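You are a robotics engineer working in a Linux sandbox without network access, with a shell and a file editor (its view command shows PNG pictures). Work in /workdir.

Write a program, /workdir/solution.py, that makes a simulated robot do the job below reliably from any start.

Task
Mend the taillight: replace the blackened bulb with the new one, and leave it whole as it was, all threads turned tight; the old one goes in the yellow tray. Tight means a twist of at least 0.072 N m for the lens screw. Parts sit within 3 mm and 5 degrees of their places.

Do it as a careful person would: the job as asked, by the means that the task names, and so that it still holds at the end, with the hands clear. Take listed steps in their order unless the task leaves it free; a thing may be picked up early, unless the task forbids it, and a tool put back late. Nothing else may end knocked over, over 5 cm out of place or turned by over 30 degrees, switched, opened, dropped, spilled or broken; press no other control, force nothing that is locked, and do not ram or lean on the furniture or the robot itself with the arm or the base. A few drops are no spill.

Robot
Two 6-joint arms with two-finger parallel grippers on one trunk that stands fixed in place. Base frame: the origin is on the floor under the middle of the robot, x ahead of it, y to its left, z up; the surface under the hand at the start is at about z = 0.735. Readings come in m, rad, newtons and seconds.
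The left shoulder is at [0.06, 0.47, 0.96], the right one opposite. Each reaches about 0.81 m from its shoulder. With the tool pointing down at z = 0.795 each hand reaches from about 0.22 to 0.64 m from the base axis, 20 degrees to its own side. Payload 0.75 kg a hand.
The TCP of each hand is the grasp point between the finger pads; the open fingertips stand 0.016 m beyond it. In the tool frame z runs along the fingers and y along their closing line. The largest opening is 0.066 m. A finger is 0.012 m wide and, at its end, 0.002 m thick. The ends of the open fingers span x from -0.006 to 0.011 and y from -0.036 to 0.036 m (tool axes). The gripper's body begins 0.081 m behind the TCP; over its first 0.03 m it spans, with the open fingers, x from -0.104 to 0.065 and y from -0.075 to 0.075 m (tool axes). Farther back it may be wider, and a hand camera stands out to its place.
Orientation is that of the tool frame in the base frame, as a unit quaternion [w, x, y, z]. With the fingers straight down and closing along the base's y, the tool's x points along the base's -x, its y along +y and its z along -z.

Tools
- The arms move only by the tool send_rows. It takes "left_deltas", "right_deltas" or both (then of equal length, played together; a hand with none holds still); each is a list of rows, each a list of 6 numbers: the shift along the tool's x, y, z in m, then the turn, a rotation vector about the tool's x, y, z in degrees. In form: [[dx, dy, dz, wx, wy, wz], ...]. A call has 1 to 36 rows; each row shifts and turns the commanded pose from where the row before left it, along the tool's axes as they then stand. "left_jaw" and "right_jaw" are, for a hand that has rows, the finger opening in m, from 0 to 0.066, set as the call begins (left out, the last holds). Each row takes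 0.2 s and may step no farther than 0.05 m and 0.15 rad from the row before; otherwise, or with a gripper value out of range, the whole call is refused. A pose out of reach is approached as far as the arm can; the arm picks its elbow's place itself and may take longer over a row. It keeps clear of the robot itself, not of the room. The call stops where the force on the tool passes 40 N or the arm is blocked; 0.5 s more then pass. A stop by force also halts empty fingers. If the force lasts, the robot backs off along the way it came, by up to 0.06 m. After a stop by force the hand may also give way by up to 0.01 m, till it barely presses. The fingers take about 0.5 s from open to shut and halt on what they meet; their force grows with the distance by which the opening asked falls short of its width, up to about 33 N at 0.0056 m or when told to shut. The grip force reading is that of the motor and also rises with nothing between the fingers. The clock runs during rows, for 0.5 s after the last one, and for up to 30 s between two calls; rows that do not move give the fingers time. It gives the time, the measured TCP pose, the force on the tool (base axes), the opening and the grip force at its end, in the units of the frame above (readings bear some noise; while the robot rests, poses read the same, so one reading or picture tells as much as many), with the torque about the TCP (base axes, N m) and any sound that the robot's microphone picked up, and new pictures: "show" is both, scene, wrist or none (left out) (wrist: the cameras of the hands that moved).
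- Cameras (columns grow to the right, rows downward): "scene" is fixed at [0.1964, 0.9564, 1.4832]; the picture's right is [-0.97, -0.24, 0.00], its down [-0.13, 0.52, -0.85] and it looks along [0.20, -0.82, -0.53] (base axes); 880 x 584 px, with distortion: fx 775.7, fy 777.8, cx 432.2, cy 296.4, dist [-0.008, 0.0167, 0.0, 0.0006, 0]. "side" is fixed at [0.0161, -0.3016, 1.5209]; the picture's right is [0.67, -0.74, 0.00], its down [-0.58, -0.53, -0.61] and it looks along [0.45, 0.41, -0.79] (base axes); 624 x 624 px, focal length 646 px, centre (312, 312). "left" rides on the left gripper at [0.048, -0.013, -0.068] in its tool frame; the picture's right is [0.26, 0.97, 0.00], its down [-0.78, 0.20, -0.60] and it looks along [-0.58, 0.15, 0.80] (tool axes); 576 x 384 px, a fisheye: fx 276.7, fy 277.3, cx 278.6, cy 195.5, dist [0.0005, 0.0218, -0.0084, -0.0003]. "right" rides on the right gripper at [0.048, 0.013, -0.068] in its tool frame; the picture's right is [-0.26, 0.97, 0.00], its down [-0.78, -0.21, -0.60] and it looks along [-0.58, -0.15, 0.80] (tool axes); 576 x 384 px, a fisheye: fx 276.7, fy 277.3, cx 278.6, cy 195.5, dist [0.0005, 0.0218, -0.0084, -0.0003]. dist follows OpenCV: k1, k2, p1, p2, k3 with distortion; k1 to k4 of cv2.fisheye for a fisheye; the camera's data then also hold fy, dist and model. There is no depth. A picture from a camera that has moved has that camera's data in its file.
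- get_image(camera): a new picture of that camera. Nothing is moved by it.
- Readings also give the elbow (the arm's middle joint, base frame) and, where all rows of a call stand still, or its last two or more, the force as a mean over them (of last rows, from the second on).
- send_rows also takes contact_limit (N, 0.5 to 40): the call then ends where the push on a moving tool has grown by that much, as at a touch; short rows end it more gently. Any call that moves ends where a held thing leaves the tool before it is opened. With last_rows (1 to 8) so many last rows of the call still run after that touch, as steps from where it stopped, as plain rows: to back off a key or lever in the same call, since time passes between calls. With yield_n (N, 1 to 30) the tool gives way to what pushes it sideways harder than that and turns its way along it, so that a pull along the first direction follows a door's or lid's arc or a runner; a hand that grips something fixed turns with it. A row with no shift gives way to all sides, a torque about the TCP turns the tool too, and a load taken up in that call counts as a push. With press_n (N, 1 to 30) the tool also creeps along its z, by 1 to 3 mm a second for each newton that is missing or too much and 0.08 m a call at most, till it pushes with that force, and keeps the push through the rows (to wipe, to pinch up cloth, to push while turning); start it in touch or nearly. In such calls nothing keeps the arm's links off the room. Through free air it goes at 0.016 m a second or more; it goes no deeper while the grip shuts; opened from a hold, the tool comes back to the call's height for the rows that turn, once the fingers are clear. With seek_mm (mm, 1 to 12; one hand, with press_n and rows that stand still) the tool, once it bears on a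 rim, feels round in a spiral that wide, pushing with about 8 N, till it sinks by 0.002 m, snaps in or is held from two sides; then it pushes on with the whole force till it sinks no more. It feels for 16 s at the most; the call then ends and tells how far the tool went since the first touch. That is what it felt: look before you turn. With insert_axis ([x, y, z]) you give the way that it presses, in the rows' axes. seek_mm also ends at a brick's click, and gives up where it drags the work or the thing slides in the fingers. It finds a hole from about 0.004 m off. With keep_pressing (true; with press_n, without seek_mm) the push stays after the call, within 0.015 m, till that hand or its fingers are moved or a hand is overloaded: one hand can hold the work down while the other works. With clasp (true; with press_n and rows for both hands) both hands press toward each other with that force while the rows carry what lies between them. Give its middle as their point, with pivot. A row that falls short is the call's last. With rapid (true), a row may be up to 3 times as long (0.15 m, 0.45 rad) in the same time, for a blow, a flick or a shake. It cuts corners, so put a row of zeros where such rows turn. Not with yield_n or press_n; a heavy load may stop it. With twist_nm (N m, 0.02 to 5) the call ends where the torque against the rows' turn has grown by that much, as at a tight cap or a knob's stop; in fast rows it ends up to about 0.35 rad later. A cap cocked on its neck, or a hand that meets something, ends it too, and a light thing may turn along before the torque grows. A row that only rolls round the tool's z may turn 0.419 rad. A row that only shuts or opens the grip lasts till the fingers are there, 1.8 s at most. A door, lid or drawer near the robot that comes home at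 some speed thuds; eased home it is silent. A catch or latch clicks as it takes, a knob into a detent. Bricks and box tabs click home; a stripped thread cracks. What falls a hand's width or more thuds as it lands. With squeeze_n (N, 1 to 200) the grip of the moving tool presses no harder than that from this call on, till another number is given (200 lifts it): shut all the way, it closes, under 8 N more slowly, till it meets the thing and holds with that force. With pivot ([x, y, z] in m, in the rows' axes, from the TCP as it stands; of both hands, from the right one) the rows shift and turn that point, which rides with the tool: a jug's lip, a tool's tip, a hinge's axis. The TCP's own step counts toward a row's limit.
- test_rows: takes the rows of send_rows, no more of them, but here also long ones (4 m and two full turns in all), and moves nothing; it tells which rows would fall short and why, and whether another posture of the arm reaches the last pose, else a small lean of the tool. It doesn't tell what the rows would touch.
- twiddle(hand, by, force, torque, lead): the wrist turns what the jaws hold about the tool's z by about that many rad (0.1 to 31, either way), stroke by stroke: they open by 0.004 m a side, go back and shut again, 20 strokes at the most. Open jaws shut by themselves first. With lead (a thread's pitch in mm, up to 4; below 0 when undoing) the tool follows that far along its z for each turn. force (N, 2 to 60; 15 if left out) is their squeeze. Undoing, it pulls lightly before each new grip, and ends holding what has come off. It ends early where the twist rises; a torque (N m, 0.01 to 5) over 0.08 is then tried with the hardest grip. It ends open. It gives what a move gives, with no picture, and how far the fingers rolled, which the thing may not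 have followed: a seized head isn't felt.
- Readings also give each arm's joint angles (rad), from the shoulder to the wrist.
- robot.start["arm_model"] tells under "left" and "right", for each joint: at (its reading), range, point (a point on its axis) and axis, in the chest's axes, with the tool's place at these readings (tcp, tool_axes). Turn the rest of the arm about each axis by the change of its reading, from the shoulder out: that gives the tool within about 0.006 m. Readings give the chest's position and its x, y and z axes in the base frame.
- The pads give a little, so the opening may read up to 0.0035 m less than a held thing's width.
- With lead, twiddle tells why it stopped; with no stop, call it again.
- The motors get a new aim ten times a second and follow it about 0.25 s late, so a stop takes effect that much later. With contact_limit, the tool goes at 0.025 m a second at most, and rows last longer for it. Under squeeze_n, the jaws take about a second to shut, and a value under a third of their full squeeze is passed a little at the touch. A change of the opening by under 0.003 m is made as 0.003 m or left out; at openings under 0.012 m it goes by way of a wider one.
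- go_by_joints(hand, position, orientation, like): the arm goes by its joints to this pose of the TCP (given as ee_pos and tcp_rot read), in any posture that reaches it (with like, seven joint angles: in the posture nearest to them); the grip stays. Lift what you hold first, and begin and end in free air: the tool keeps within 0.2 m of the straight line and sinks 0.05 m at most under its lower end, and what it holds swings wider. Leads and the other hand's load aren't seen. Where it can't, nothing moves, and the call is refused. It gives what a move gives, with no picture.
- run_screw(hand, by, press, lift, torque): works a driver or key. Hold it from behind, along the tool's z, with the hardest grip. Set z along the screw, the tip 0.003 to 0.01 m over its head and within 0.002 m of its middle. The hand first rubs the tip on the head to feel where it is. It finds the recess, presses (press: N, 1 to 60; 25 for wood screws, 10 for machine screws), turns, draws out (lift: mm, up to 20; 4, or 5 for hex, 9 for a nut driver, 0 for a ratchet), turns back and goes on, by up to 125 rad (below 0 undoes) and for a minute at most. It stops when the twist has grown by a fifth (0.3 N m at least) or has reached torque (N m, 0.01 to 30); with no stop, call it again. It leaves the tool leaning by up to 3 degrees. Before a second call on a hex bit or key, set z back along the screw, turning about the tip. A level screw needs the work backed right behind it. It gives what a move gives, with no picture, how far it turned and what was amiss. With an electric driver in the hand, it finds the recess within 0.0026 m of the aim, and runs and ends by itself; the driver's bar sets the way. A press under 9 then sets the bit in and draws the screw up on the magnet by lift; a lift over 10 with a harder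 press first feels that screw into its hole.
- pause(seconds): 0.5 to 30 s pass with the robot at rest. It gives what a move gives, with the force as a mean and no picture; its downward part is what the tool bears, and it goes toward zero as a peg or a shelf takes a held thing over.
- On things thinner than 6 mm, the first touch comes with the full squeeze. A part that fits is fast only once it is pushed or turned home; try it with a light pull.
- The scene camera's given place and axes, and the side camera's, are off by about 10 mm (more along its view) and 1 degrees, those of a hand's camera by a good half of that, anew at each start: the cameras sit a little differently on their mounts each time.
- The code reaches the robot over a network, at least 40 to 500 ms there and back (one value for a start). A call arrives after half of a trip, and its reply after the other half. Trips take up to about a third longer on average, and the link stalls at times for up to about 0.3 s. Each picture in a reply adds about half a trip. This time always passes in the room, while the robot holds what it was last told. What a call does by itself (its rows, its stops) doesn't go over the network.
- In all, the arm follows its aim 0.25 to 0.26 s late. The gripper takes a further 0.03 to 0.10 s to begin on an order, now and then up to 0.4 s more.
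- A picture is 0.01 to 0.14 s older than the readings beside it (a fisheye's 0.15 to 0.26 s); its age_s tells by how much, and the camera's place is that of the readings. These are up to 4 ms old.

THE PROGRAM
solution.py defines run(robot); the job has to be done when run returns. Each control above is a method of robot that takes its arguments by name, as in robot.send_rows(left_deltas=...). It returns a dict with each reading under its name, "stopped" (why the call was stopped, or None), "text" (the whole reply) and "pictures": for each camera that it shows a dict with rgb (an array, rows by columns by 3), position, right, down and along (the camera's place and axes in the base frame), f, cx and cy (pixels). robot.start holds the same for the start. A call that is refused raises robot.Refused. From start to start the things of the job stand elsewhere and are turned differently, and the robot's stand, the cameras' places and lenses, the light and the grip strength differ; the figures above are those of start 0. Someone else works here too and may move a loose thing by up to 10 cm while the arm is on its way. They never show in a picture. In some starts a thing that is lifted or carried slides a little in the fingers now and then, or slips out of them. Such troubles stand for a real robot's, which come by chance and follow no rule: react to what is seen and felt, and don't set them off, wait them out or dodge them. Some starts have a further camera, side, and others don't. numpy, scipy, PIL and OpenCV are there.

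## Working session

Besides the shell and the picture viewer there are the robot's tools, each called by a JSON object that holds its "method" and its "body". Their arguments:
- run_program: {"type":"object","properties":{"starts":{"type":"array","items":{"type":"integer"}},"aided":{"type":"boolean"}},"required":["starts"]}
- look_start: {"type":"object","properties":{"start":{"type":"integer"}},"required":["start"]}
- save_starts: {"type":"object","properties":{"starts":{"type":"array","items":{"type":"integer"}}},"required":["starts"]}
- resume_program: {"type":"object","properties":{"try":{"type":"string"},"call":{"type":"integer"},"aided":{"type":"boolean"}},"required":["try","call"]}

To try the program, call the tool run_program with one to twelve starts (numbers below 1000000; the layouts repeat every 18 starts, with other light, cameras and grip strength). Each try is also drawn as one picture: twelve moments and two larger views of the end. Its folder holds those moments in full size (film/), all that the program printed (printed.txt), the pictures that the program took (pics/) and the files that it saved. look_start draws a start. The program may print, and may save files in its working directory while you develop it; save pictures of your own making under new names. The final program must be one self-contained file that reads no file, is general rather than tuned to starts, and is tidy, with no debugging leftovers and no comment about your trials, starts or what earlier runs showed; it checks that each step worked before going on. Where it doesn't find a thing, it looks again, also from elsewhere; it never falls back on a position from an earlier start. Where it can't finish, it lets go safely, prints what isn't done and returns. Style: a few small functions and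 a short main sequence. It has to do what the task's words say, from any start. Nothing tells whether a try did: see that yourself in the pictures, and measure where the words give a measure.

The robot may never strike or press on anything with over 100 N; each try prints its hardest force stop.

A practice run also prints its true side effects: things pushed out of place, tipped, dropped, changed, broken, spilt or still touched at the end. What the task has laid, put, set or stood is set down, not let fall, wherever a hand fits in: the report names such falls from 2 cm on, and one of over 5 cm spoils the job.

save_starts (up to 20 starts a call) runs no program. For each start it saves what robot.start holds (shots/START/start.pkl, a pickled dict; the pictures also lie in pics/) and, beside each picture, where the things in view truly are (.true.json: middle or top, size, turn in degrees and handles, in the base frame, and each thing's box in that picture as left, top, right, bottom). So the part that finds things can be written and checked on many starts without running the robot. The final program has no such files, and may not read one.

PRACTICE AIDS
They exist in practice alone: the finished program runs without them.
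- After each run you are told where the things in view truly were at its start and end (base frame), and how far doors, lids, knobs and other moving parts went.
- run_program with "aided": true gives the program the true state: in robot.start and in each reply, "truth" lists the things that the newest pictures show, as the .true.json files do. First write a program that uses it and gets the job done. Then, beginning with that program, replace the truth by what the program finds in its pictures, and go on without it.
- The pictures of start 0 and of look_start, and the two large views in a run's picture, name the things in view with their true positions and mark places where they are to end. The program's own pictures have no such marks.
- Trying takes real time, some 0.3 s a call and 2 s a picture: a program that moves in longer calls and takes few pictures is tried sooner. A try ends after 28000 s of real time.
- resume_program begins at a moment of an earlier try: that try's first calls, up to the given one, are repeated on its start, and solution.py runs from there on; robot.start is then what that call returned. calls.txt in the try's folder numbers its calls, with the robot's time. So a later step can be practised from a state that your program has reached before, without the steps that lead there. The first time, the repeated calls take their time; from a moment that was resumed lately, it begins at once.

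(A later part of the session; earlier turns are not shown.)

```bash
cd /workdir/dev; cat vision.py
```

```text
# ---------------------------------------------------------------- pictures

BRIGHTER, WARMER = np.array([0.6, 0.6, 0.6]), np.array([1.2, 0.3, -1.5])
SPOKES = np.array([[np.cos(a), np.sin(a)] for a in np.arange(24) * np.pi / 12])
PITCH = 0.0015
MAP = np.stack(np.meshgrid(np.arange(0.14, 0.6, PITCH), np.arange(-0.46, 0.46, PITCH), 0.0), -1)[:, :, 0]
FINGER_PARTS = [
    [[-0.0012, 0, TIP], [0.0086, 0, TIP], [0.0086, 0.0021, TIP], [0.018, 0.02, -0.028], [-0.022, 0.005, -0.044],
     [0.018, 0.004, -0.044]],
    [[0.02, 0.003, -0.03], [0.02, 0.022, -0.024], [0.02, 0.036, -0.03], [0.02, 0.042, -0.05], [0.02, 0.06, -0.075],
     [-0.03, 0.0, -0.08], [-0.02, 0.003, -0.04]]]


class View:
    """A picture of a hand's fisheye camera with the pose that it was taken from."""

    def __init__(self, picture, arm):
        self.joints, self.tool, self.gap = arm.angles(), arm.pose(), arm.gap()
        self.camera = self.tool @ arm.mount
        self.focal, self.centre = np.array([picture["f"], picture["fy"]]), np.array([picture["cx"], picture["cy"]])
        self.lens = np.r_[picture["dist"][3::-1], 1]
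        self.rgb = gaussian_filter(picture["rgb"].astype(float), (0.7, 0.7, 0))
        self.clear = self.without_fingers()

    def without_fingers(self):
        """Mask of what the fingers and the lens's dark corners leave free."""
        free = np.zeros(self.rgb.shape[:2], np.uint8)
        cv2.circle(free, self.centre.astype(int), 296, 1, -1)
        free[[0, -1]] = free[:, [0, -1]] = 0
        for side in (-1, 1):
            for part in FINGER_PARTS:
                corners = self.pixels(apply(self.tool, (np.array(part) + self.gap / 2 * Y) * [1, side, 1]))
                cv2.fillConvexPoly(free, cv2.convexHull(np.int32(corners)), 0)
        return cv2.erode(free, np.ones((7, 7))).astype(float)

    def pixels(self, points, camera=None):
        local = apply(inv(self.camera if camera is None else camera), points)
        radius = norm(local[..., :2], axis=-1, keepdims=True) + 1e-12
        angle = np.arctan2(radius, local[..., 2:])
        return local[..., :2] / radius * angle * np.polyval(self.lens, angle ** 2) * self.focal + self.centre

    def rays(self, pixels):
        plane = (np.asarray(pixels) - self.centre) / self.focal
        angle = radius = norm(plane, axis=-1, keepdims=True)
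        for _ in range(8):
            angle = radius / np.polyval(self.lens, angle ** 2)
        return np.concatenate([unit(plane) * np.sin(angle), np.cos(angle)], -1) @ self.camera[:3, :3].T

    def plan(self, image, height):
        """An image of this view as a map of the bench at a height; zero where it is out of sight."""
        pixels = self.pixels(MAP + height * Z).astype(np.float32)
        return cv2.remap((image.T * self.clear.T).T, pixels, None, cv2.INTER_LINEAR)

    def slopes(self, image=None):
        """The smoothed gradient, by row, column, channel and direction."""
        smooth = gaussian_filter(self.rgb if image is None else image, (1.5, 1.5, 0))
        return np.stack([np.gradient(smooth, axis=1), np.gradient(smooth, axis=0)], -1)

    def outline(self, edges, camera=None):
        """Pixels and picture normals of edge samples."""
        ends = self.pixels(edges, camera)
        return ends[:, 0], unit(ends[:, 1] - ends[:, 0])[:, ::-1] * [-1, 1]

    def snap(self, pixels, normals, tones, reach):
        """The strongest edge of the right tone near each pixel along its normal, and a weight for it."""
        steps = np.arange(-reach - 1, reach + 1.01, 0.5)
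        colours = sample(self.rgb, pixels[:, None] + normals[:, None] * steps[:, None])
        change = strength(colours[:, 2:] - colours[:, :-2], tones[:, None])
        best, rows = change[:, 1:-1].argmax(1) + 1, np.arange(len(pixels))
        before, peak, after = (change[rows, best + k] for k in (-1, 0, 1))
        offset = steps[best + 1] + 0.25 * np.clip((before - after) / np.minimum(before - 2 * peak + after, -1e-9), -1, 1)
        return pixels + normals * offset[:, None], np.clip(peak / 10, 0, 1) * (peak >= before) * (peak >= after)


def strength(change, tones):
    """How much of a change of colour goes the way of the tone; with no tone, any change counts."""
    return np.where(tones.any(-1), (change * tones).sum(-1), norm(change, axis=-1))


def sample(image, pixels):
    """Interpolated values of a picture."""
    if image.ndim == 3:
        return np.stack([sample(image[..., c], pixels) for c in range(image.shape[2])], -1)
    return map_coordinates(image, [pixels[..., 1], pixels[..., 0]], order=1, mode="nearest")


def nearest(image, pixels):
    column, row = np.moveaxis(np.round(pixels).astype(int), -1, 0)
    return image[np.clip(row, 0, image.shape[0] - 1), np.clip(column, 0, image.shape[1] - 1)]


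def edges_along(points, spacing):
    """Edge samples (a point and one just beyond it) along a line of points."""
    points = np.array(points, float)
    way = np.r_[0, np.cumsum(norm(np.diff(points, axis=0), axis=1))]
    at = np.arange(spacing / 2, way[-1] - 1e-4, spacing)[:, None] + [0, 1e-4]
    return np.stack([np.interp(at, way, column) for column in points.T], -1)


def rounded(half_x, half_y, radius, height=0.0, spacing=0.004):
    """Edge samples round a level rectangle with round corners."""
    points = [[x * (half_x - radius) + radius * np.cos(a), y * (half_y - radius) + radius * np.sin(a), height]
              for k, (x, y) in enumerate([(1, 1), (-1, 1), (-1, -1), (1, -1)])
              for a in np.linspace(k, k + 1, 12) * np.pi / 2]
    return edges_along(points + points[:1], spacing)


def finger_edges(gap):
    """The outline of the two fingertips in the tool frame, with the dark side always on the same hand."""
    inner = [[-0.01, 0.0024, -0.0094], [-0.0021, 0.0002, 0.0134]]
    end = [[0.0, 0, TIP], [0.0076, 0, TIP]]
    outer = [[0.009, 0.0028, 0.0142], [0.012, 0.0087, -0.0002]]
    one = np.vstack([edges_along(line, 0.0013) for line in (inner, end, outer)]) + gap / 2 * Y
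    return np.vstack([one * [1, -1, 1], one[:, ::-1]])


def fit_mount(mount, views):
    """Where the camera truly sits on the hand, from the fingertips in these views."""
    def moved(change):
        return frame(change[:3]) @ mount @ frame(turn=change[3:])

    def errors(change):
        return np.concatenate([weight * ((view.pixels(points, moved(change)) - seen) * normals).sum(1) / 0.3
                               for view, points, normals, seen, weight in matches] + [change / 0.007])

    span = np.arange(-0.018, 0.0181, 0.001)
    shifts, score = grid(span, span, span[::2]), 0
    for view in views[:4]:
        pixels, normals = view.outline(finger_edges(view.gap), mount)
        slopes = view.slopes(np.log(view.rgb.max(2, keepdims=True) + 10))[:, :, 0]
        found = nearest(slopes, view.pixels(finger_edges(view.gap)[:, 0] - shifts[:, None], mount))
        score = score + np.clip((found * normals).sum(-1), -0.03, 0.1).sum(1)
    change = np.r_[shifts[np.argmax(score)], 0, 0, 0]
    for reach in (4, 3, 2, 2):
        matches = []
        for view in views:
            edges = finger_edges(view.gap)
            pixels, normals = view.outline(edges, moved(change))
            matches.append((view, edges[:, 0], normals, *view.snap(pixels, normals, BRIGHTER[None], reach)))
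        change = least_squares(errors, change, loss="cauchy", x_scale=[1e-3] * 3 + [1e-2] * 3).x
    weights = np.concatenate([match[4] for match in matches])
    return moved(change), np.mean((np.abs(errors(change)[:-6]) < 2) & (weights > 0.3))


def search(view, shape, pose, width, turn):
    """The pose within a width and a turn of the given one at which a shape's edges show best."""
    slopes, best = view.slopes() * view.clear[..., None, None], (-1, pose)
    span = np.linspace(-width, width, 2 * int(min(width / 0.001, 16)) + 1)
    shifts = grid(span, span, [0])
    for rise, yaw in grid(np.linspace(-1, 1, 5) * min(width / 2, 0.015), np.arange(-turn, turn + 0.001, 0.035)):
        trial = pose @ frame(rise * Z, yaw * Z)
        edges, tones = apply(trial, shape[0][::2]), shape[1][::2]
        found = nearest(slopes, view.pixels(edges[:, 0] + (shifts @ trial[:3, :3].T)[:, None]))
        score = np.clip(strength((found * view.outline(edges)[1][:, None]).sum(-1), tones), 0, 10).sum(1)
        if score.max() > best[0]:
            best = score.max(), trial @ frame(shifts[score.argmax()])
    return best[1]


def fit(views, shape, pose, tilt=0.02, rise=0.004):
    """Refine a thing's pose on its edges. Gives the pose and the share of the edges in sight that agree."""
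    (edges, tones), change, spread = shape, np.zeros(6), np.array([0.02, 0.02, rise, tilt, tilt, 0.1]) / 3

    def errors(change):
        trial = pose @ frame(change[:3], change[3:])
        return np.concatenate([weight * ((view.pixels(apply(trial, points)) - seen) * normals).sum(1) / 0.4
                               for view, points, normals, seen, weight in matches] + [change / spread])

    for reach in (5, 3, 2, 2):
        trial, matches = pose @ frame(change[:3], change[3:]), []
        for view in views:
            pixels, normals = view.outline(apply(trial, edges))
            seen = nearest(view.clear, pixels) > 0
            snapped = view.snap(pixels[seen], normals[seen], tones[seen], reach)
            matches.append((view, edges[seen, 0], normals[seen], *snapped))
        change = least_squares(errors, change, loss="soft_l1", x_scale=[1e-3] * 3 + [1e-2] * 3).x
    weights = np.concatenate([match[4] for match in matches])
    agreeing = np.sum((np.abs(errors(change)[:-6]) < 2) & (weights > 0.3))
    return pose @ frame(change[:3], change[3:]), agreeing / max(len(weights), 25)


def disc(view, image, point, radius, width):
    """The ray to the middle of a round spot that is darker in this image than its ground, and its contrast."""
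    along = unit(point - view.camera[:3, 3])
    across = unit(np.cross(view.camera[:3, 1], along))
    plane, pitch = np.array([across, np.cross(along, across)]), radius / 16
    span = np.arange(-width, width, 2 * pitch)
    centres = grid(span, span)

    def at(places):
        return sample(image, view.pixels(point + places @ plane))

    steps = at(centres[:, None] + 1.25 * radius * SPOKES) - at(centres[:, None] + 0.75 * radius * SPOKES)
    contrast = np.sort(steps, axis=1)[:, :16].mean(1)
    circle = np.r_[centres[contrast.argmax()], radius]
    for _ in range(3):
        radii = circle[2] + np.linspace(-0.3, 0.3, 25) * radius
        rise = np.clip(np.gradient(at(circle[:2] + SPOKES[:, None] * radii[:, None]), axis=1), 0, None) ** 3 + 1e-12
        rim = circle[:2] + SPOKES * ((rise * radii).sum(1) / rise.sum(1))[:, None]
        circle = least_squares(lambda c: (norm(rim - c[:2], axis=1) - c[2]) / pitch, circle, loss="soft_l1", x_scale=1e-3).x
    return unit(point + circle[:2] @ plane - view.camera[:3, 3]), contrast.max()


def crossing(views, rays):
    """The point nearest to the rays of these views, and by how much they miss it."""
    parts = [(np.eye(3) - np.outer(ray, ray), view.camera[:3, 3]) for view, ray in zip(views, rays)]
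    point = np.linalg.solve(sum(p for p, _ in parts), sum(p @ origin for p, origin in parts))
    return point, max(norm(p @ (point - origin)) for p, origin in parts)


def brightness(rgb):
    return np.log(rgb.max(-1) + 8)


def redness(rgb):
    """High on the red lens, low on yellow and brass, about zero on all else."""
    return np.log(rgb + 8) @ [1, -2, 1]


def ring(plan, radius):
    """For each cell of a map, the values of twelve cells round it, sorted."""
    shifts = np.round(radius / PITCH * SPOKES[::2]).astype(int)
    return np.sort([np.roll(plan, shift, (0, 1)) for shift in shifts], axis=0)


def ellipse(middle, half_x, half_y):
    angles = np.linspace(0, 2 * np.pi, 61)[:, None]
    return edges_along(middle + half_x * np.cos(angles) * X + half_y * np.sin(angles) * Y, min(0.004, 0.6 * half_y))


def shape_of(*parts):
    """Edge samples and their tones, from (edges, tone) pairs."""
    return np.vstack([edges for edges, _ in parts]), np.vstack([[tone] * len(edges) for edges, tone in parts])


# The taillight's frame has its origin in the middle of the seated lens's top, x along it and the tab on -y.
SCREWS = (-0.046, 0.046)
PLATE, TAB = rounded(0.071, 0.0335, 0.017, -0.0382), rounded(0.0346, 0.0467, 0.0068, -0.0474)
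LENS = shape_of((rounded(0.0649, 0.0279, 0.0115), 0 * X))
BODY = shape_of((PLATE[(PLATE[:, 0, 1] > -0.032) | (np.abs(PLATE[:, 0, 0]) > 0.039)], WARMER),
                (TAB[TAB[:, 0, 1] < -0.036], WARMER), (ellipse(-0.0351 * Z, 0.035, 0.023), -BRIGHTER),
                *[(ellipse([x, 0, -0.0075], 0.0024, 0.0024), BRIGHTER) for x in SCREWS])
TABLE, BOARD, TOP = 0.735, 0.745, 0.795     # heights of the table, the board and the seated lens
HEAD, MOUTH = 0.0025, -0.035                # of a screw's head and of the socket's mouth over the lens


def see_screws(view):
    """The rays to the two screw heads, as pale spots in the red the right way apart; or None."""
    image = redness(view.rgb)
    red = gaussian_filter(view.plan(image, TOP), 0.7)
    spot = ring(red, 0.008)[1] - np.maximum(red, 0)
    found = (spot > 0.1) & (spot == maximum_filter(spot, 9))
    points, scores = MAP[found] + TOP * Z, spot[found]
    pairs = np.minimum(scores, scores[:, None]) * (np.abs(norm(points - points[:, None], axis=-1) - 0.095) < 0.02)
    if not pairs.any():
        return None
    ends = sorted(points[list(np.unravel_index(pairs.argmax(), pairs.shape))], key=lambda point: -point[1])
    return np.array([disc(view, image, point, 0.0043, 0.004)[0] for point in ends])


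def lens_between(view, rays):
    """The lens's pose from the rays to its screws; their spacing tells the height."""
    ends = rays / -rays[:, 2:]
    ends = view.camera[:3, 3] + ends * 0.092 / norm(ends[1] - ends[0])
    return frame(ends.mean(0) - HEAD * Z, bearing(ends[1] - ends[0]) * Z)


def largest(mask):
    labels = label(mask)[0]
    return mask & (labels == np.bincount(labels[mask], minlength=1).argmax())


def bare_ground(views):
    """Maps of the bare board and the bare table: the largest warm and cool regions without an edge."""
    seen = edges = warmth = 0
    for view in views:
        colours = gaussian_filter(view.plan(np.log(view.rgb + 8), BOARD), (1, 1, 0))
        whole = minimum_filter(view.plan(view.clear, BOARD), 9) > 0.99
        change = norm(np.gradient(colours - 0.6 * colours.mean(2, keepdims=True), axis=(0, 1)), axis=(0, 3))
        seen, edges, warmth = seen + whole, edges + whole * (change > 0.042), warmth + whole * (colours @ (X - Z))
    things = label((seen == 0) | (edges > 0))[0]
    plain = binary_opening((things == 0) | (np.bincount(things.ravel())[things] < 120), iterations=2)
    return largest(plain & (warmth > 0)), largest(plain & (warmth < 0))


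def see_bodies(view):
    """Rough poses that the open taillight may have, as a broad dark patch."""
    light = view.plan(brightness(view.rgb), BOARD + 0.012)
    dark = binary_fill_holes(binary_closing((light > 0.1) & (light < np.percentile(light[light > 0.1], 70) - 0.55), iterations=2))
    cores = label(distance_transform_edt(dark) * PITCH > 0.024)[0]
    for k in range(1, cores.max() + 1):
        middle, size, angle = cv2.minAreaRect(np.float32(MAP[cores == k][:, :2]))
        if abs(max(size) - 0.095) < 0.025 and min(size) < 0.045:
            yield frame([*middle, TOP], np.radians(angle + 90 * (size[1] > size[0])) * Z)


def see_tray(view):
    """The middle of the tray's floor, and whether its whole rim is in view; or None."""
    yellow = largest(view.plan(redness(view.rgb), 0.772) < -0.5)
    if yellow.sum() * PITCH ** 2 > 0.003:
        middle, size, _ = cv2.minAreaRect(np.float32(MAP[yellow][:, :2]))
        return np.r_[middle, BOARD + 0.004], norm(np.sort(size) - [0.09, 0.11]) < 0.02


GLASS, STUB = 0.0115, 0.0275     # a bulb's radius, and how far its stub ends from the middle of the glass


def see_glass(view):
    """Where the new bulb's glass lies: a white spot on the board with brass beside it; or None."""
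    white = gaussian_filter(view.plan(np.log(view.rgb.min(2) + 8), BOARD + GLASS), 1)
    brass = gaussian_filter(view.plan(-redness(view.rgb), BOARD + GLASS), 1)
    spot = np.minimum(white, ring(white, 0.005)[0]) - ring(white, 0.019)[-3]
    spot *= (ring(brass, 0.016)[-1] > 0.3) & (ring(brass, 0.04)[-2] < 0.3) & (brass < 0.15) & (ring(white, 0.019)[0] > 1)
    return MAP[np.unravel_index(spot.argmax(), spot.shape)] + (BOARD + GLASS) * Z if spot.max() > 0.12 else None


def stub_direction(views, glass):
    """The way from the middle of a bulb's glass to its stub, and the share of the stub that shows as brass."""
    directions = np.array([[np.cos(a) * np.cos(b), np.sin(a) * np.cos(b), np.sin(b)]
                           for a, b in grid(np.arange(0, 6.28, 0.15), np.arange(-1.5, 1.51, 0.15))])
    for _ in range(2):
        score = area = 0
        for view in views:
            eye = view.camera[:3, 3]
            pixels = grid(np.arange(0, 576, 2), np.arange(0, 384, 2))
            off = norm(np.cross(view.rays(pixels), glass - eye), axis=1)
            pixels = pixels[(off > GLASS) & (off < 0.032) & (nearest(view.clear, pixels) > 0)]
            rays, brass = view.rays(pixels), np.clip(-nearest(redness(view.rgb), pixels) / 0.15 - 1.3, 0, 1)
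            cover = 0
            for along, radius in ((0.0145, 0.0072), (0.019, 0.0058), (0.0228, 0.0055)):
                centres = glass + along * directions - eye
                gaps = np.sqrt(np.maximum((centres ** 2).sum(1)[:, None] - (centres @ rays.T) ** 2, 0))
                cover = np.maximum(cover, np.clip((radius - gaps) / 0.001 + 0.5, 0, 1))
            score, area = score + cover @ (2 * brass - 1), area + cover.sum(1)
        best, share = directions[score.argmax()], (score / np.maximum(area, 30))[score.argmax()] / 2 + 0.5
        directions = unit(best + grid(*[np.linspace(-0.15, 0.15, 11)] * 3))
    return best, share


def leaning(view, bulb):
    """The pose of a held bulb, leant sideways about its glass to where its brass shows."""
    bulb = bulb @ frame(turn=bearing(apply(inv(bulb), view.camera[:3, 3])) * Z)
    flanks = np.vstack([grid([0], [-0.0072, 0.0072], np.r_[0.0135:0.018:4j]), grid([0], [-0.005, 0.005], np.r_[0.0215:0.025:4j])])
    red = np.clip(redness(view.rgb), -0.4, 0)

    def contrast(pose):
        return sum(np.sign(k) * sample(red, view.pixels(apply(pose, flanks * [1, 1 + k, 1]))).sum() for k in (-0.2, -0.1, 0.1, 0.2))

    return max((bulb @ frame(turn=lean * X) for lean in np.arange(-0.3, 0.301, 0.005)), key=contrast)
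```

```bash
cd /workdir/dev; sed -n 1,400p steps.py
```

```text
# ---------------------------------------------------------------- looking round

HALF = frame(turn=np.pi * Z)
SAFE = 0.88                                                      # height of the TCP for travelling
BENCH = [[0.42, -0.05], [0.32, 0.15], [0.38, -0.22], [0.33, 0.33]]     # places to look at for what is lost


def lift_clear(arm, height=SAFE):
    if arm.pose()[2, 3] < height - 0.01:
        arm.rise(height - arm.pose()[2, 3] + 0.005)


def park(arm):
    rest = down([0.22, 0.38 * arm.side, 1.0], -0.5 * arm.side)
    if norm(arm.pose() - rest) > 0.3:
        lift_clear(arm)
        arm.travel(rest)


def look_at(arm, point, distance, veer=0.0, tilt=0.1, roll=0.0):
    """A view of a point from the arm's own side, tilted as far as its reach needs; None if there is no such pose."""
    heading = bearing(point - arm.shoulder) - arm.side * veer
    for more in np.arange(0, 0.7, 0.1):
        target = down(point, heading, tilt + more) @ frame(turn=roll * Z) @ frame([0.3 * distance - 0.023, 0, -distance])
        if arm.margin(target) > 0.05:
            lift_clear(arm, min(SAFE, target[2, 3]))
            arm.travel(target)
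            return arm.look()


def vantages(arm, points, distance=0.22):
    """Views of these places on the bench, then the same from other sides."""
    for veer, roll in ((0, 0), (0.5, 0.6), (-0.3, -1.2)):
        for point in points:
            view = look_at(arm, np.r_[point[:2], BOARD], distance, veer, roll=roll)
            if view is not None:
                yield view


def find_lens(arm, guess):
    """The rough pose of the lens, on the body or off it."""
    arm.grip(0.066)
    for view in vantages(arm, [guess, *BENCH]):
        rays = see_screws(view)
        if rays is not None:
            lens = lens_between(view, rays)
            if abs(lens[2, 3] - TOP) < 0.05:
                return lens
    raise Trouble("the lens is not to be seen")


def solve_offsets(arm, lens, sights):
    """The joint offsets and the lens's pose that explain the sights of its screws, and each sight's error."""
    def placed(values):
        return frame([*values[6:8], TOP], values[8] * Z)

    def errors(values):
        heads = apply(placed(values), np.outer(SCREWS, X) + HEAD * Z)
        return np.array([np.cross(apply(inv(arm.chain(joints + values[:6]) @ arm.mount), heads), rays)
                         for joints, rays in sights])

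    values, spread = np.r_[np.zeros(6), lens[:2, 3], bearing(lens[:, 0])], np.array([0.002, 0.01, 0.01, 0.05, 0.05, 0.05])
    for loss in ("soft_l1", "cauchy"):
        values = least_squares(lambda v: np.r_[errors(v).ravel() / 0.0006, v[:6] / spread], values, loss=loss, x_scale=0.01).x
    return values[:6], placed(values), norm(errors(values), axis=-1).max(1)


def calibrate(arm, guess):
    """Find how the camera sits and what the joint readings lack, from views of the closed taillight. Gives its pose."""
    for _ in range(3):
        lens, views, sights = find_lens(arm, guess), [], []
        middle = np.r_[lens[:2, 3], TOP]
        for distance, veer, tilt, roll in ((0.14, 0, 0.1, 0), (0.09, 0, 0.1, 1.5), (0.1, 0, 0.1, 2.7), (0.09, 0, 0.1, -1.5),
                                            (0.13, -0.6, 0.5, 0), (0.12, 0.6, 0.5, 0), (0.12, 0.5, 0.85, 2), (0.13, 0, 0.65, 0)):
            view = look_at(arm, middle, distance, veer, tilt, roll)
            rays = see_screws(view) if view else None
            if rays is not None:
                seen = lens_between(view, rays)
                order = 1 if seen[:, 0] @ lens[:, 0] > 0 else -1
                middle = np.r_[seen[:2, 3], TOP]
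                sights.append((view.joints, rays[::order] @ view.camera[:3, :3]))
                views.append(view)
                if len(views) < 6:
                    arm.grip(0.025)
                    views.append(arm.look())
                    arm.grip(0.066)
        if len(sights) >= 5:
            arm.mount, share = fit_mount(MOUNTS[arm.name], views)
            arm.offsets, lens, errors = solve_offsets(arm, lens, sights)
            log("calibrate", arm.name, share, (arm.mount - MOUNTS[arm.name])[:3, 3] * 1e3, np.degrees(arm.offsets), errors * 1e3, lens[:2, 3], np.degrees(bearing(lens[:, 0])))
            if share > 0.5 and np.sum(errors < 0.002) >= max(5, len(sights) - 1):
                return lens
    raise Trouble(f"the {arm.name} arm's pictures do not agree")


def align(arms, lenses):
    """Turn each arm's frame about its waist until both see the taillight in the same place. Gives that pose."""
    def turned(angles):
        return [frame(arm.shoulder, angle * Z) @ frame(-arm.shoulder) @ lens for arm, angle, lens in zip(arms, angles, lenses)]

    angles = least_squares(lambda a: np.r_[np.subtract(*turned(a))[:2, 3] / 0.002, a / 0.03], [0, 0], loss="cauchy").x
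    for arm, angle in zip(arms, angles):
        arm.offsets[0] += angle
    log("align", np.degrees(angles))
    return turned(angles)[1]


def close_views(arm, point, distance=0.08, rolls=(-0.9, 0.9)):
    """Views of a point from close by, with the camera on several sides of it."""
    arm.grip(0.066)
    views = [look_at(arm, point, distance, roll=roll) for roll in rolls]
    if None in views:
        raise Trouble(f"the {arm.name} arm cannot look at {point.round(3)}")
    return views


def level(pose, height=None):
    return frame([*pose[:2, 3], height or pose[2, 3]], bearing(pose[:, 0]) * Z)


def facing(pose, like):
    """The pose, or its half turn if that points more like another."""
    return pose if pose[:, 0] @ like[:, 0] > 0 else pose @ HALF


def across(pose):
    """The pose with its x axis to the robot's right."""
    return facing(pose, frame(turn=-np.pi / 2 * Z))


def measure_lens(arm, guess):
    """The exact pose of the lens, turned as near as may be to the guess."""
    for attempt in range(4):
        lens = find_lens(arm, guess[:, 3]) if attempt else level(guess)
        views = close_views(arm, lens[:3, 3])
        lens, share = fit(views, LENS, search(views[0], LENS, lens, 0.012, 0.07), rise=0.006)
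        log("lens", arm.name, share, lens[:3, 3], np.degrees(bearing(lens[:, 0])), np.degrees(lens[:2, 2]))
        if share > 0.6:
            return facing(lens, guess)
    raise Trouble("the lens cannot be made out")


def measure_body(arm, guess):
    """The exact pose of the open taillight, turned as near as may be to the guess, and the views that gave it."""
    places_near = [guess[:2, 3] + shift for shift in ([0, 0], [0, 0.08], [0, -0.08])]
    for body in chain([guess], (pose for view in vantages(arm, places_near) for pose in see_bodies(view))):
        if norm((body - guess)[:2, 3]) < 0.15:
            with suppress(Trouble):
                views = close_views(arm, body[:3, 3] - 0.02 * Z)
                fits = [fit(views, BODY, search(views[0], BODY, body @ turn, 0.012, 0.07)) for turn in (np.eye(4), HALF)]
                body, share = max(fits, key=lambda found: found[1])
                log("body", arm.name, share, body[:3, 3], np.degrees(bearing(body[:, 0])), np.degrees(body[:2, 2]))
                if share > 0.5:
                    return facing(level(body, TOP), guess), views
    raise Trouble("the taillight's body cannot be made out")


def survey(arm, points):
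    arm.grip(0.066)
    return bare_ground(list(islice(vantages(arm, points), len(points) + 2)))


def under(pose, half_x, half_y):
    """Map of a rectangle about a pose."""
    return (np.abs(apply(inv(pose), MAP)[..., :2]) < [half_x, half_y]).all(-1)


def places(near, height, *needs):
    """Level poses for which each (map, half length, half width) has room; the roomiest and nearest come first."""
    points, yaws, room = MAP[::6, ::6].reshape(-1, 3), np.array([0, 0.2, -0.2, 0.4, -0.4]), 0.015
    for bare, half_x, half_y in needs:
        depth = (distance_transform_edt(bare) - distance_transform_edt(~bare)) * PITCH
        area = grid(np.linspace(-half_x, half_x, 15), np.linspace(-half_y, half_y, 7), [0])
        cells = [(points[:, None] + apply(frame(turn=(yaw - np.pi / 2) * Z), area) - MAP[0, 0]) / PITCH for yaw in yaws]
        room = np.minimum(room, nearest(depth, np.array(cells)[..., :2]).min(-1))
    worth = room - 0.05 * norm(points[:, :2] - near[:2], axis=1) - 0.01 * np.abs(yaws)[:, None]
    for turn, k in zip(*np.unravel_index(np.argsort(-worth, axis=None), worth.shape)):
        if room[turn, k] > -0.015:
            yield frame(points[k] + height * Z, (yaws[turn] - np.pi / 2) * Z)


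def first(choices, lack):
    for choice in choices:
        return choice
    raise Trouble(lack)


def get_ready(bench):
    """Calibrate both arms, note the taillight's place and choose a bare one where both hands can work on it."""
    left, right = arms = bench.arms
    lenses = []
    for arm in arms:
        lenses.append(calibrate(alone(bench, arm), lenses[0][:2, 3] if lenses else [0.4, 0]))
    bench.light = align(arms, lenses)
    board, table = np.logical_or(survey(right, [[0.33, -0.12], [0.33, 0.0]]),
                                 survey(alone(bench, left), [[0.33, 0.08], [0.3, 0.25], [0.44, 0.14]]))
    board |= under(bench.light, 0.085, 0.055)
    spots = places([0.33, 0.03], TOP, (board, 0.07, 0.045), (binary_closing(board | table, iterations=7), 0.135, 0.02))
    bench.spot = first((spot for spot in spots if right.margin(spot @ HOLD, spot @ PIN) > 0.1
                        and left.margin(spot @ PULL, spot @ down(0.06 * Z), spot @ down(0.06 * Z, np.pi)) > 0.1),
                       "there is no room to work in")
    log("spot", bench.spot[:2, 3], np.degrees(bearing(bench.spot[:, 0])))


# ---------------------------------------------------------------- taking and putting

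def alone(bench, worker):
    """Park the other arm, and give this one."""
    for arm in bench.arms:
        if arm is not worker:
            park(arm)
    return worker


def hover(arm, target, height=0.05):
    lift_clear(arm, min(SAFE, target[2, 3] + height))
    arm.travel(frame(height * Z) @ target)


def take(arm, width, squeeze):
    gap = arm.grip(0, squeeze, 3)
    log("take", arm.name, gap)
    if abs(gap - width) > 0.004:
        raise Trouble(f"the {arm.name} hand has not got hold")


def release(arm):
    """Ease off, open the fingers if they are shut, and lift them clear."""
    if arm.pose()[2, 3] < SAFE:
        arm.go(arm.angles() + arm.sag, 0.03)
        if arm.shut:
            arm.grip(min(arm.gap() + 0.016, 0.066), rows=2)
        arm.rise(0.06)


def set_down(arm, target, force=4):
    arm.reach(frame(0.006 * Z) @ target, 0.001, 0.002, 5)
    arm.move(target)
    arm.press(force)
    log("set", (arm.pose() - target)[:3, 3] * 1e3, arm.gap())
    release(arm)


def let_go(arm):
    """After a trouble: lower what the hand still holds until it stands, and release it."""
    with suppress(Trouble):
        arm.go(arm.aim)
    with suppress(Trouble):
        while arm.shut and arm.gap() > 0.015 and arm.meant()[2, 3] > max(TABLE, arm.pose()[2, 3] - 0.008):
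            arm.rise(-0.006)
    with suppress(Trouble):
        release(arm)


# ---------------------------------------------------------------- the lens

HEIGHT = 0.043     # of the lens
WIDTH = 0.0555     # gap of the fingers on the lens
LEAN = 0.96        # tilt of the hands where both work on the taillight
RIM = down([0.02, 0, -0.0345], np.pi, LEAN) @ frame([-0.0086, 0, -TIP])     # the right fingers just over the body's rim
LIFT = down([-0.008, 0, -0.004], 0, 0.87)                                   # the left hand on the lens beside them


def lens_grasp(arm, *lenses):
    """The least tilted hold across the lens, in its frame, that the arm reaches at all these poses; or None."""
    for tilt, heading in product(np.arange(0, 0.9, 0.1), [0, np.pi]):
        grasp = down(-0.004 * Z, heading, tilt)
        if arm.margin(*[frame(rise * Z) @ lens @ grasp for lens in lenses for rise in (0, 0.07)]) > 0.1:
            return grasp


def take_lens(arm, lens, grasp, squeeze=15):
    """Grip the lens after a last look at it. Gives how it lies in the tool frame."""
    if grasp is None:
        raise Trouble("the lens is out of reach")
    hover(arm, lens @ grasp, 0.07)
    arm.reach(frame(0.04 * Z) @ lens @ grasp, 0.003, 0.004)
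    view = arm.look()
    seen, share = fit([view], LENS, search(view, LENS, lens, 0.008, 0.07))
    log("pre", arm.name, share, (seen - lens)[:3, 3] * 1e3, np.degrees(bearing(seen[:, 0]) - bearing(lens[:, 0])))
    if share < 0.55:
        raise Trouble("the lens is not where it was")
    lens = level(seen)
    arm.reach(frame(0.022 * Z) @ lens @ grasp)
    arm.reach(lens @ grasp)
    take(arm, WIDTH, squeeze)
    held = inv(arm.pose()) @ lens
    held[1, 3] = 0
    return held


def pass_over(arm, target, height):
    """Take what the hand holds over to a pose, with the TCP at this height."""
    arm.rise(height - arm.meant()[2, 3])
    arm.move(frame((height - target[2, 3]) * Z) @ target)


def carry(bench, goal):
    """Carry the closed taillight by its lens to a goal."""
    for _ in range(3):
        grasps = [(arm, lens_grasp(arm, bench.light, goal)) for arm in bench.arms]
        able = sorted([(grasp[2, 2], k) for k, (_, grasp) in enumerate(grasps) if grasp is not None])
        arm = alone(bench, bench.arms[first(able, "the taillight is out of reach")[1]])
        lens = bench.light = level(measure_lens(arm, bench.light))
        if norm((lens - goal)[:2, 3]) < 0.008 and lens[:, 0] @ goal[:, 0] > np.cos(0.06):
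            return
        held = take_lens(arm, lens, lens_grasp(arm, lens, goal))
        bench.home = lens if bench.home is None else bench.home
        try:
            pass_over(arm, goal @ inv(held), TOP + 0.041)
            set_down(arm, goal @ inv(held))
        finally:
            bench.light = level(arm.pose() @ held, TOP)
    raise Trouble("the taillight does not stay where it is put")


def lift_lens(bench, lens):
    """Lift the lens with the left hand while the right one holds the body down. Gives how it lies in the tool frame,
    or None if it stays on."""
    left, right = bench.arms
    held = take_lens(alone(bench, right), lens, RIM, 8)
    lens = level(right.pose() @ held, TOP)
    bench.light = facing(lens, bench.light)
    right.grip(WIDTH + 0.005)
    right.rise(-0.004)
    pinned = right.aim
    right.press(6)
    held, heights = take_lens(left, lens, LIFT, 25), np.array([arm.pose()[2, 3] for arm in bench.arms])
    lift_truth(bench, "pinned")
    for force in (8, 14, 20):
        right.go(right.loaded(force, pinned), 0.04)
        left.rise(0.022)
        risen = [arm.pose()[2, 3] for arm in bench.arms] - heights
        lift_truth(bench, force, risen * 1e3)
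        if risen[1] > 0.004:
            break
        if risen[0] > 0.015:
            left.rise(TOP + 0.047 - left.meant()[2, 3])
            lift_truth(bench, "up")
            return held
    let_go(left)
    release(right)


def take_off_lens(bench):
    """Stand the lens, with its loose screws in it, on a bare place. Tells whether the body has stayed behind."""
    left, right = bench.arms
    _, table = survey(alone(bench, left), [[0.3, 0.33], [0.3, 0.2]])
    rests = places([0.3, 0.28], TABLE + HEIGHT, (table & ~under(bench.light, 0.17, 0.08), 0.07, 0.04))
    rest = first((rest for rest in rests if left.margin(rest @ LIFT, frame(0.07 * Z) @ rest @ LIFT) > 0.1),
                 "there is no room for the lens")
    lens = across(measure_lens(left, bench.lens))
    if norm((lens - bench.light)[:2, 3]) < 0.11 and abs(lens[2, 3] - TOP) < 0.005:
        held = lift_lens(bench, level(lens))
        if held is None:
            return False
    else:
        held = take_lens(left, level(lens), lens_grasp(left, rest, lens))
    try:
        pass_over(left, rest @ inv(held), TOP + 0.047)
        release(right)
        set_down(left, rest @ inv(held))
    finally:
        bench.lens = level(left.pose() @ held, TABLE + HEIGHT)
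    bench.lens = measure_lens(left, bench.lens)
    return bench.lens[2, 3] < TABLE + HEIGHT + 0.0035


def put_on_lens(bench):
    """Set the lens on the body with its screws in their posts."""
    left = alone(bench, bench.arms[0])
    if norm((bench.lens - bench.light)[:2, 3]) < 0.1:
        take_off_lens(bench)
    bench.light, _ = measure_body(left, bench.light)
    body, lens = across(bench.light), across(measure_lens(left, bench.lens))
    held = take_lens(left, lens, lens_grasp(left, lens, body))
    try:
        pass_over(left, body @ inv(held), TOP + 0.047)
        view = left.look()
        seen, share = fit([view], LENS, search(view, LENS, view.tool @ held, 0.004, 0.035))
        log("in hand", share, (inv(view.tool) @ seen - held)[:3, 3] * 1e3, np.degrees(rotvec(inv(view.tool @ held) @ seen)))
        if share > 0.6:
            held = inv(view.tool) @ seen
        left.reach(frame(0.02 * Z) @ body @ inv(held), 0.0008, 0.002, 6)
        set_down(left, body @ inv(held), 6)
    finally:
        bench.lens = level(left.pose() @ held, TOP)
    bench.lens = measure_lens(left, bench.lens)
    if abs(bench.lens[2, 3] + 0.001 - TOP) > 0.0022 or bench.lens[2, 2] < np.cos(0.06):
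        raise Trouble("the lens does not sit on the body")
    bench.light = facing(level(bench.lens, TOP), bench.light)


# ---------------------------------------------------------------- the screws

HOLD = down([0.047, 0, -0.01], np.pi, 0.87)     # the right hand on the lens, while the left works at its other end
WOUND = -2.85                                   # the left wrist's angle at one end of a stroke
LEAD = 0.0008                                   # a screw's advance in one turn
```

```bash
cd /workdir/dev; sed -n 400,743p steps.py
```

```text
LEAD = 0.0008                                   # a screw's advance in one turn
FREE = 0.005                                    # how far a screw has risen when its thread lets go
TIGHT = 0.072                                   # N m


def hold_lens(bench):
    """Press the taillight down by the right end of its lens. Gives about where the left screw's head is, and the
    left wrist's angles at which a stroke on it begins and ends."""
    left, right = bench.arms
    bench.light = level(measure_lens(alone(bench, right), bench.light), TOP)
    held = take_lens(right, across(bench.light), HOLD, 20)
    right.press(6)
    screw = level(right.pose() @ held, TOP) @ frame(SCREWS[0] * X)
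    return screw[:3, 3], (WOUND, left.joints(screw @ down(TIP * Z))[5] - 0.8)


def upright(arm, point, wrist):
    """The tool pointing down at a point, with the wrist at this angle."""
    target = down(point, bearing(point - arm.shoulder))
    return target @ frame(turn=(wrist - arm.joints(target)[5]) * Z)


def find_head(arm, guess, wrists):
    """Hover over a screw and find its head from three sides. Gives it, and how far it stands above its seat."""
    point = np.r_[guess[:2], TOP + HEAD + 0.002]
    arm.grip(0.04)
    hover(arm, upright(arm, point + 0.035 * Z, wrists[1]), 0.015)
    arm.reach(upright(arm, point + 0.035 * Z, wrists[1]), 0.003, 0.003)
    views = []
    for wrist in np.linspace(wrists[1], wrists[0], 3):
        arm.roll_to(wrist)
        views.append(arm.look())
    rays, contrasts = zip(*[disc(view, redness(view.rgb), point, 0.0043, 0.012) for view in views])
    head, miss = crossing(views, rays)
    log("head", (head - point + 0.002 * Z) * 1e3, miss * 1e3, np.array(contrasts), screw_truth(arm))
    if miss > 0.001 or min(contrasts) < 0.1:
        raise Trouble("a screw's head cannot be made out")
    return head, head[2] - TOP - HEAD


def strokes(arm, head, start, end, limits, rate=0.41, inward=0.0013):
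    """Turn a screw with the fingertips, one stroke for each torque limit (or None). Yields whether the stroke met its
    limit, and ends early where the head gets out of the fingers."""
    target = upright(arm, np.r_[head[:2], TOP + TIP], start) @ frame(-inward * X)
    arm.roll_to(start, jaw=0.018)
    arm.reach(frame(0.004 * Z) @ target, 0.001, 0.002, 6)
    roll = np.outer(np.linspace(0, end - start, int(abs(end - start) / rate) + 2), np.eye(6)[5])
    lifted, pressed, eased = (arm.loaded(force, arm.joints(target) + arm.sag) for force in (-3.5, 8, 2))
    with suppress(Trouble):
        arm.send([pressed] * 2)
        for limit in limits:
            arm.send([pressed] * 2 + [eased], 0, squeeze_n=200)
            if 0.005 < arm.gap() < 0.01:
                with suppress(Trouble):
                    arm.send([*(eased + roll[1:])], **({"twist_nm": limit} if limit else {}))
            log_stroke(arm, limit, rate, eased)
            if not 0.005 < arm.gap() < 0.01:
                return
            yield "torque" in str(arm.reading["stopped"])
            back = np.r_[lifted[:5], arm.aim[5]]
            arm.send([*arm.towards(back), back, back, *np.linspace(back, lifted, int(abs(back - lifted)[5] / 0.41) + 2)[1:],
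                      pressed, pressed], 0.018)


def strokes_for(height, wrists):
    """How many whole strokes move a screw by this height."""
    return int(height / LEAD * 2 * np.pi / (wrists[1] - wrists[0]))


def undo_screw(bench):
    """Turn the left screw out of its post; it stays in the lens."""
    (left, right), (head, wrists), spent = bench.arms, hold_lens(bench), 0
    for _ in range(6):
        head, risen = find_head(left, head, wrists)
        if spent >= 1 and risen > FREE / 2:
            lift_clear(left)
            return release(right)
        count = strokes_for(max(FREE + 0.0005 - max(risen, 0), LEAD / 2), wrists) + 1
        made = len(list(strokes(left, head, *wrists[::-1], [None] * count)))
        spent = 1 if made == count else spent + 0.5 * (risen > 0.6 * FREE)     # at the top it may turn no farther
        release(left)
    raise Trouble("a lens screw does not come loose")


def tighten_screw(bench):
    """Run the left screw in, then turn it slowly until it has three times withstood the twist that counts as tight."""
    (left, right), (head, wrists), withstood = bench.arms, hold_lens(bench), 0
    for _ in range(10):
        head, risen = find_head(left, head, wrists)
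        if risen > 0.001:
            any(strokes(left, head, *wrists, [None] * (strokes_for(min(risen, FREE), wrists) - 1) + [TIGHT] * 9))
        else:
            stops = filter(None, strokes(left, head, WOUND, WOUND + 1, [None, TIGHT] * 5, 0.1, 0.003))
            withstood += len(list(islice(stops, 3 - withstood)))
        release(left)
        if withstood == 3:
            lift_clear(left)
            return release(right)
    raise Trouble("a lens screw does not get tight")


# ---------------------------------------------------------------- the bulbs
# A bulb's frame has its origin in the middle of the glass and z towards the stub.

SEAT = down(-0.014 * Z)                         # a seated bulb, in the taillight's frame
PINCH = np.array([0.002, 0, 0.006])             # the middle of a held bulb's glass, in the tool frame
PULL = down(SEAT[:3, 3], 0, LEAN) @ frame(-PINCH)                            # the left hand on the old bulb
PIN = down([0.008, 0, -0.0382], np.pi, LEAN) @ frame([-0.0086, 0, -TIP])     # the right fingertips on the body beside it
ALOFT = 0.83                                    # height at which a held bulb clears all else


def socket_is_empty(arm, bench):
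    """Measure the open taillight, and tell whether the socket's dark hole shows."""
    bench.light, views = measure_body(alone(bench, arm), bench.light)
    contrasts = [disc(view, brightness(view.rgb), apply(bench.light, MOUTH * Z), 0.006, 0.003)[1] for view in views]
    log("socket", np.array(contrasts))
    return np.mean(contrasts) > 0.42


def approach(arm, target, opening):
    """Come to a pose from behind and above."""
    arm.grip(opening)
    hover(arm, target @ frame(-0.03 * Z), 0.05)
    arm.reach(frame(0.02 * Z) @ target @ frame(-0.01 * Z))
    arm.reach(target)


def pull_bulb(bench):
    """Pull the old bulb out with the left hand while the right one pins the body. Gives its pose in the tool frame."""
    left, right = bench.arms
    approach(right, across(measure_body(alone(bench, right), bench.light)[0]) @ PIN, 0.05)
    pinned = right.aim
    right.press(8)
    approach(left, across(bench.light) @ PULL, 0.034)
    take(left, 2 * GLASS, 200)
    rest, bulb, held = left.aim, bench.light @ SEAT, inv(left.pose()) @ bench.light @ SEAT
    for force in range(8, 37, 4):
        if right.read("ft_force")[2] < 28:
            right.go(right.loaded(force + 4, pinned), 0.04)
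        left.go(left.loaded(-force, rest), 0.04)
        log("pull", force, (apply(left.pose(), held[:3, 3]) - bulb[:3, 3]) * 1e3, left.read("ft_force"), left.gap(), right.read("ft_force"))
        if apply(left.pose(), held[:3, 3])[2] > bulb[2, 3] + 0.016:
            left.rise(ALOFT - left.meant()[2, 3])
            release(right)
            return held
    raise Trouble("the old bulb does not come out")


def find_tray(arm, guess):
    arm.grip(0.066)
    for view in vantages(arm, [guess, [0.4, 0.05], [0.35, 0.3], [0.4, -0.1]]):
        seen = see_tray(view)
        if seen is not None and seen[1]:
            return seen[0]
    raise Trouble("the tray is not to be seen")


def lies_in_tray(arm, tray):
    views = close_views(arm, tray, 0.11, rolls=(0, 1.5))
    contrasts = [disc(view, brightness(view.rgb), tray + GLASS * Z, GLASS, 0.045)[1] for view in views]
    log("in tray", np.array(contrasts))
    return max(contrasts) > 0.4


def laying(arm, held, point):
    """The least tilted pose of the tool in which the held bulb rests on a point."""
    for tilt in np.arange(0, 0.9, 0.1):
        tool = down(point, bearing(point - arm.shoulder), tilt)
        bulb = tool @ held
        tool = frame(point + max(GLASS, 0.005 - STUB * bulb[2, 2]) * Z - bulb[:3, 3]) @ tool
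        if arm.margin(tool, frame(0.06 * Z) @ tool) > 0.1:
            return tool
    raise Trouble(f"the {arm.name} arm cannot reach {point.round(3)}")


def discard_bulb(bench):
    """Take the old bulb out and lay it in the tray."""
    left = alone(bench, bench.arms[0])
    tray = find_tray(left, [0.38, 0.17])
    if not socket_is_empty(left, bench):
        held = pull_bulb(bench)
        for _ in range(3):
            pass_over(left, laying(left, held, tray), ALOFT)
            seen = see_tray(left.look())
            log("tray", tray, seen)
            if seen is None or norm(seen[0] - tray) < (0.015 if seen[1] else 0.035):
                break
            tray = seen[0]
        set_down(left, laying(left, held, tray), 2)
    if not lies_in_tray(alone(bench, left), tray):
        raise Trouble("the old bulb is not in the tray")


def measure_bulb(arm, glass):
    """The exact pose of a bulb that lies at about this place; or None."""
    views = close_views(arm, glass, rolls=(-1.5, 0.3, 2.1))
    rays, contrasts = zip(*[disc(view, -np.log(view.rgb.min(2) + 8), glass, GLASS, 0.012) for view in views])
    glass, miss = crossing(views, rays)
    stub, share = stub_direction(views, glass)
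    log("bulb", glass, miss * 1e3, np.array(contrasts), stub, share)
    if miss < 0.002 and share > 0.5:
        return frame(glass) @ swing(Z, stub)


def find_bulb(arm):
    arm.grip(0.066)
    for view in vantages(arm, [[0.42, -0.18], [0.42, -0.05], [0.33, -0.3], [0.33, 0.05]], 0.2):
        glass = see_glass(view)
        bulb = None if glass is None else measure_bulb(arm, glass)
        if bulb is not None:
            return bulb
    raise Trouble("the new bulb is not to be seen")


def seating(arm, body, held):
    """The tool's pose in which the held bulb is in the socket."""
    tool = across(body) @ down(0 * Z, np.pi * (arm.side < 0), LEAN)
    tool = swing((tool @ held)[:3, 2], -Z) @ tool
    return frame((body @ SEAT - tool @ held)[:3, 3]) @ tool


def bulb_grasps(arm, bulb, body):
    """The poses, best first, in which the arm can so take a lying bulb that it can also seat it."""
    for veer, lean in product((0, 0.25, -0.25, 0.5, -0.5), (0.9, 1.0, 0.75, 1.07)):
        tilt = np.arccos(-bulb[2, 2]) - lean
        grasp = down(bulb[:3, 3], bearing(bulb[:, 2]) + veer, tilt) @ HALF @ frame(-PINCH)
        if tilt < 0.75 and arm.margin(grasp, frame(0.06 * Z) @ grasp, seating(arm, body, inv(grasp) @ bulb)) > 0.05:
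            log("grasp", veer, lean)
            yield grasp


def take_bulb(arm, bulb, grasp):
    """Pinch a lying bulb by its glass. Gives its pose in the tool frame."""
    arm.grip(0.034)
    hover(arm, grasp, 0.06)
    arm.reach(frame(0.014 * Z) @ grasp, 0.001, 0.002, 5)
    arm.move(grasp)
    arm.press(3)
    log("down", (arm.pose() - grasp)[:3, 3] * 1e3)
    take(arm, 2 * GLASS, 200)
    held = inv(arm.pose()) @ bulb
    held[1, 3] = 0
    return held


def feel_in(arm, target):
    """Lower a held bulb on to the socket, swaying so that its stub finds the hole. Tells whether it has sunk in."""
    goal, sway = arm.loaded(2, arm.joints(target) + arm.sag), np.outer(np.sin(np.arange(30) * np.pi / 3), np.eye(6)[0])
    arm.send([*(np.linspace(arm.aim, goal, 30) + 0.008 * sway), goal, goal])
    return arm.pose()[2, 3] < target[2, 3] + 0.0042


def push_home(arm, most):
    """Press down ever harder, by so many newtons at most, until the bulb is heard to snap in."""
    rest = arm.angles() + arm.sag
    for force in range(8, most, 3):
        if "snap" in arm.heard or arm.read("ft_force")[2] > most + 6:
            break
        arm.go(arm.loaded(force, rest), 0.04)
        log("push", force, arm.read("ft_force"), arm.pose()[:3, 3] * 1e3)
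    release(arm)


def fit_bulb(bench):
    """Fetch the new bulb and push it into the socket."""
    left, right = bench.arms
    if socket_is_empty(right, bench):
        bulb = find_bulb(right)
        grasp = first(bulb_grasps(right, bulb, bench.light), "the new bulb is out of reach")
        held = take_bulb(right, bulb, grasp)
        pass_over(right, seating(right, bench.light, held), ALOFT)
        for _ in range(2):
            right.reach(frame(0.032 * Z) @ seating(right, bench.light, held))
            view = right.look()
            bulb = leaning(view, view.tool @ held)
            log("lean", np.degrees(np.arccos(bulb[:, 2] @ (view.tool @ held)[:, 2])))
            bulb_truth(right, "high", held, bench)
            held = inv(view.tool) @ bulb
        experiment(bench, held)
        target = seating(right, bench.light, held)
        for shift in [0 * Z, *(0.002 * np.c_[SPOKES[[18, 6, 12, 0]], np.zeros(4)])]:
            right.reach(frame(shift + 0.011 * Z) @ target, 0.0007, 0.002, 6)
            if feel_in(right, frame(shift) @ target):
                break
        else:
            pass_over(right, grasp, ALOFT)
            set_down(right, grasp, 2)
            raise Trouble("the new bulb does not go in")
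        push_home(right, PINCH_PUSH())
        bulb_truth(right, "let go", held, bench)
        if socket_is_empty(right, bench):
            raise Trouble("the new bulb is not in the socket")


def press_bulb(bench):
    """Unless the new bulb has been heard to snap in, press on its top with the shut fingers."""
    if not any("snap" in arm.heard for arm in bench.arms):
        left = alone(bench, bench.arms[0])
        top = apply(measure_body(left, bench.light)[0] @ SEAT, -GLASS * Z)
        target = down(top, bearing(top - left.shoulder)) @ frame([-0.0037, 0, -TIP])
        left.grip(0)
        hover(left, target, 0.04)
        left.reach(frame(0.006 * Z) @ target, 0.001)
        left.move(target)
        push_home(left, 27)
        if "snap" not in left.heard:
            raise Trouble("the new bulb does not snap in")


# ---------------------------------------------------------------- the job

def attempt(step, bench, *arguments):
    """Do a step; after a trouble, let go and begin it again with a new look."""
    for _ in range(TRIES):
        try:
            log("==", step.__name__, max(arm.reading["clock"] for arm in bench.arms))
            return step(bench, *arguments)
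        except Trouble as trouble:
            print(f"{step.__name__}: {trouble}")
            for arm in bench.arms:
                let_go(arm)
    raise Trouble(step.__name__)


def open_light(bench):
    """Undo the screws, each in its turn at the left end, until the lens comes off alone."""
    for turn in range(4):
        attempt(carry, bench, bench.spot @ HALF if turn % 2 else bench.spot)
        attempt(undo_screw, bench)
        if turn:
            bench.lens = bench.light
            if attempt(take_off_lens, bench):
                return
            bench.light = facing(level(bench.lens, TOP), bench.light)
    raise Trouble("the lens does not come off")


def close_light(bench):
    """Put the lens on, tighten both screws and set the taillight back in its place."""
    attempt(put_on_lens, bench)
    attempt(tighten_screw, bench)
    attempt(carry, bench, facing(bench.spot, bench.light @ HALF))
    attempt(tighten_screw, bench)
    attempt(carry, bench, bench.home)
```

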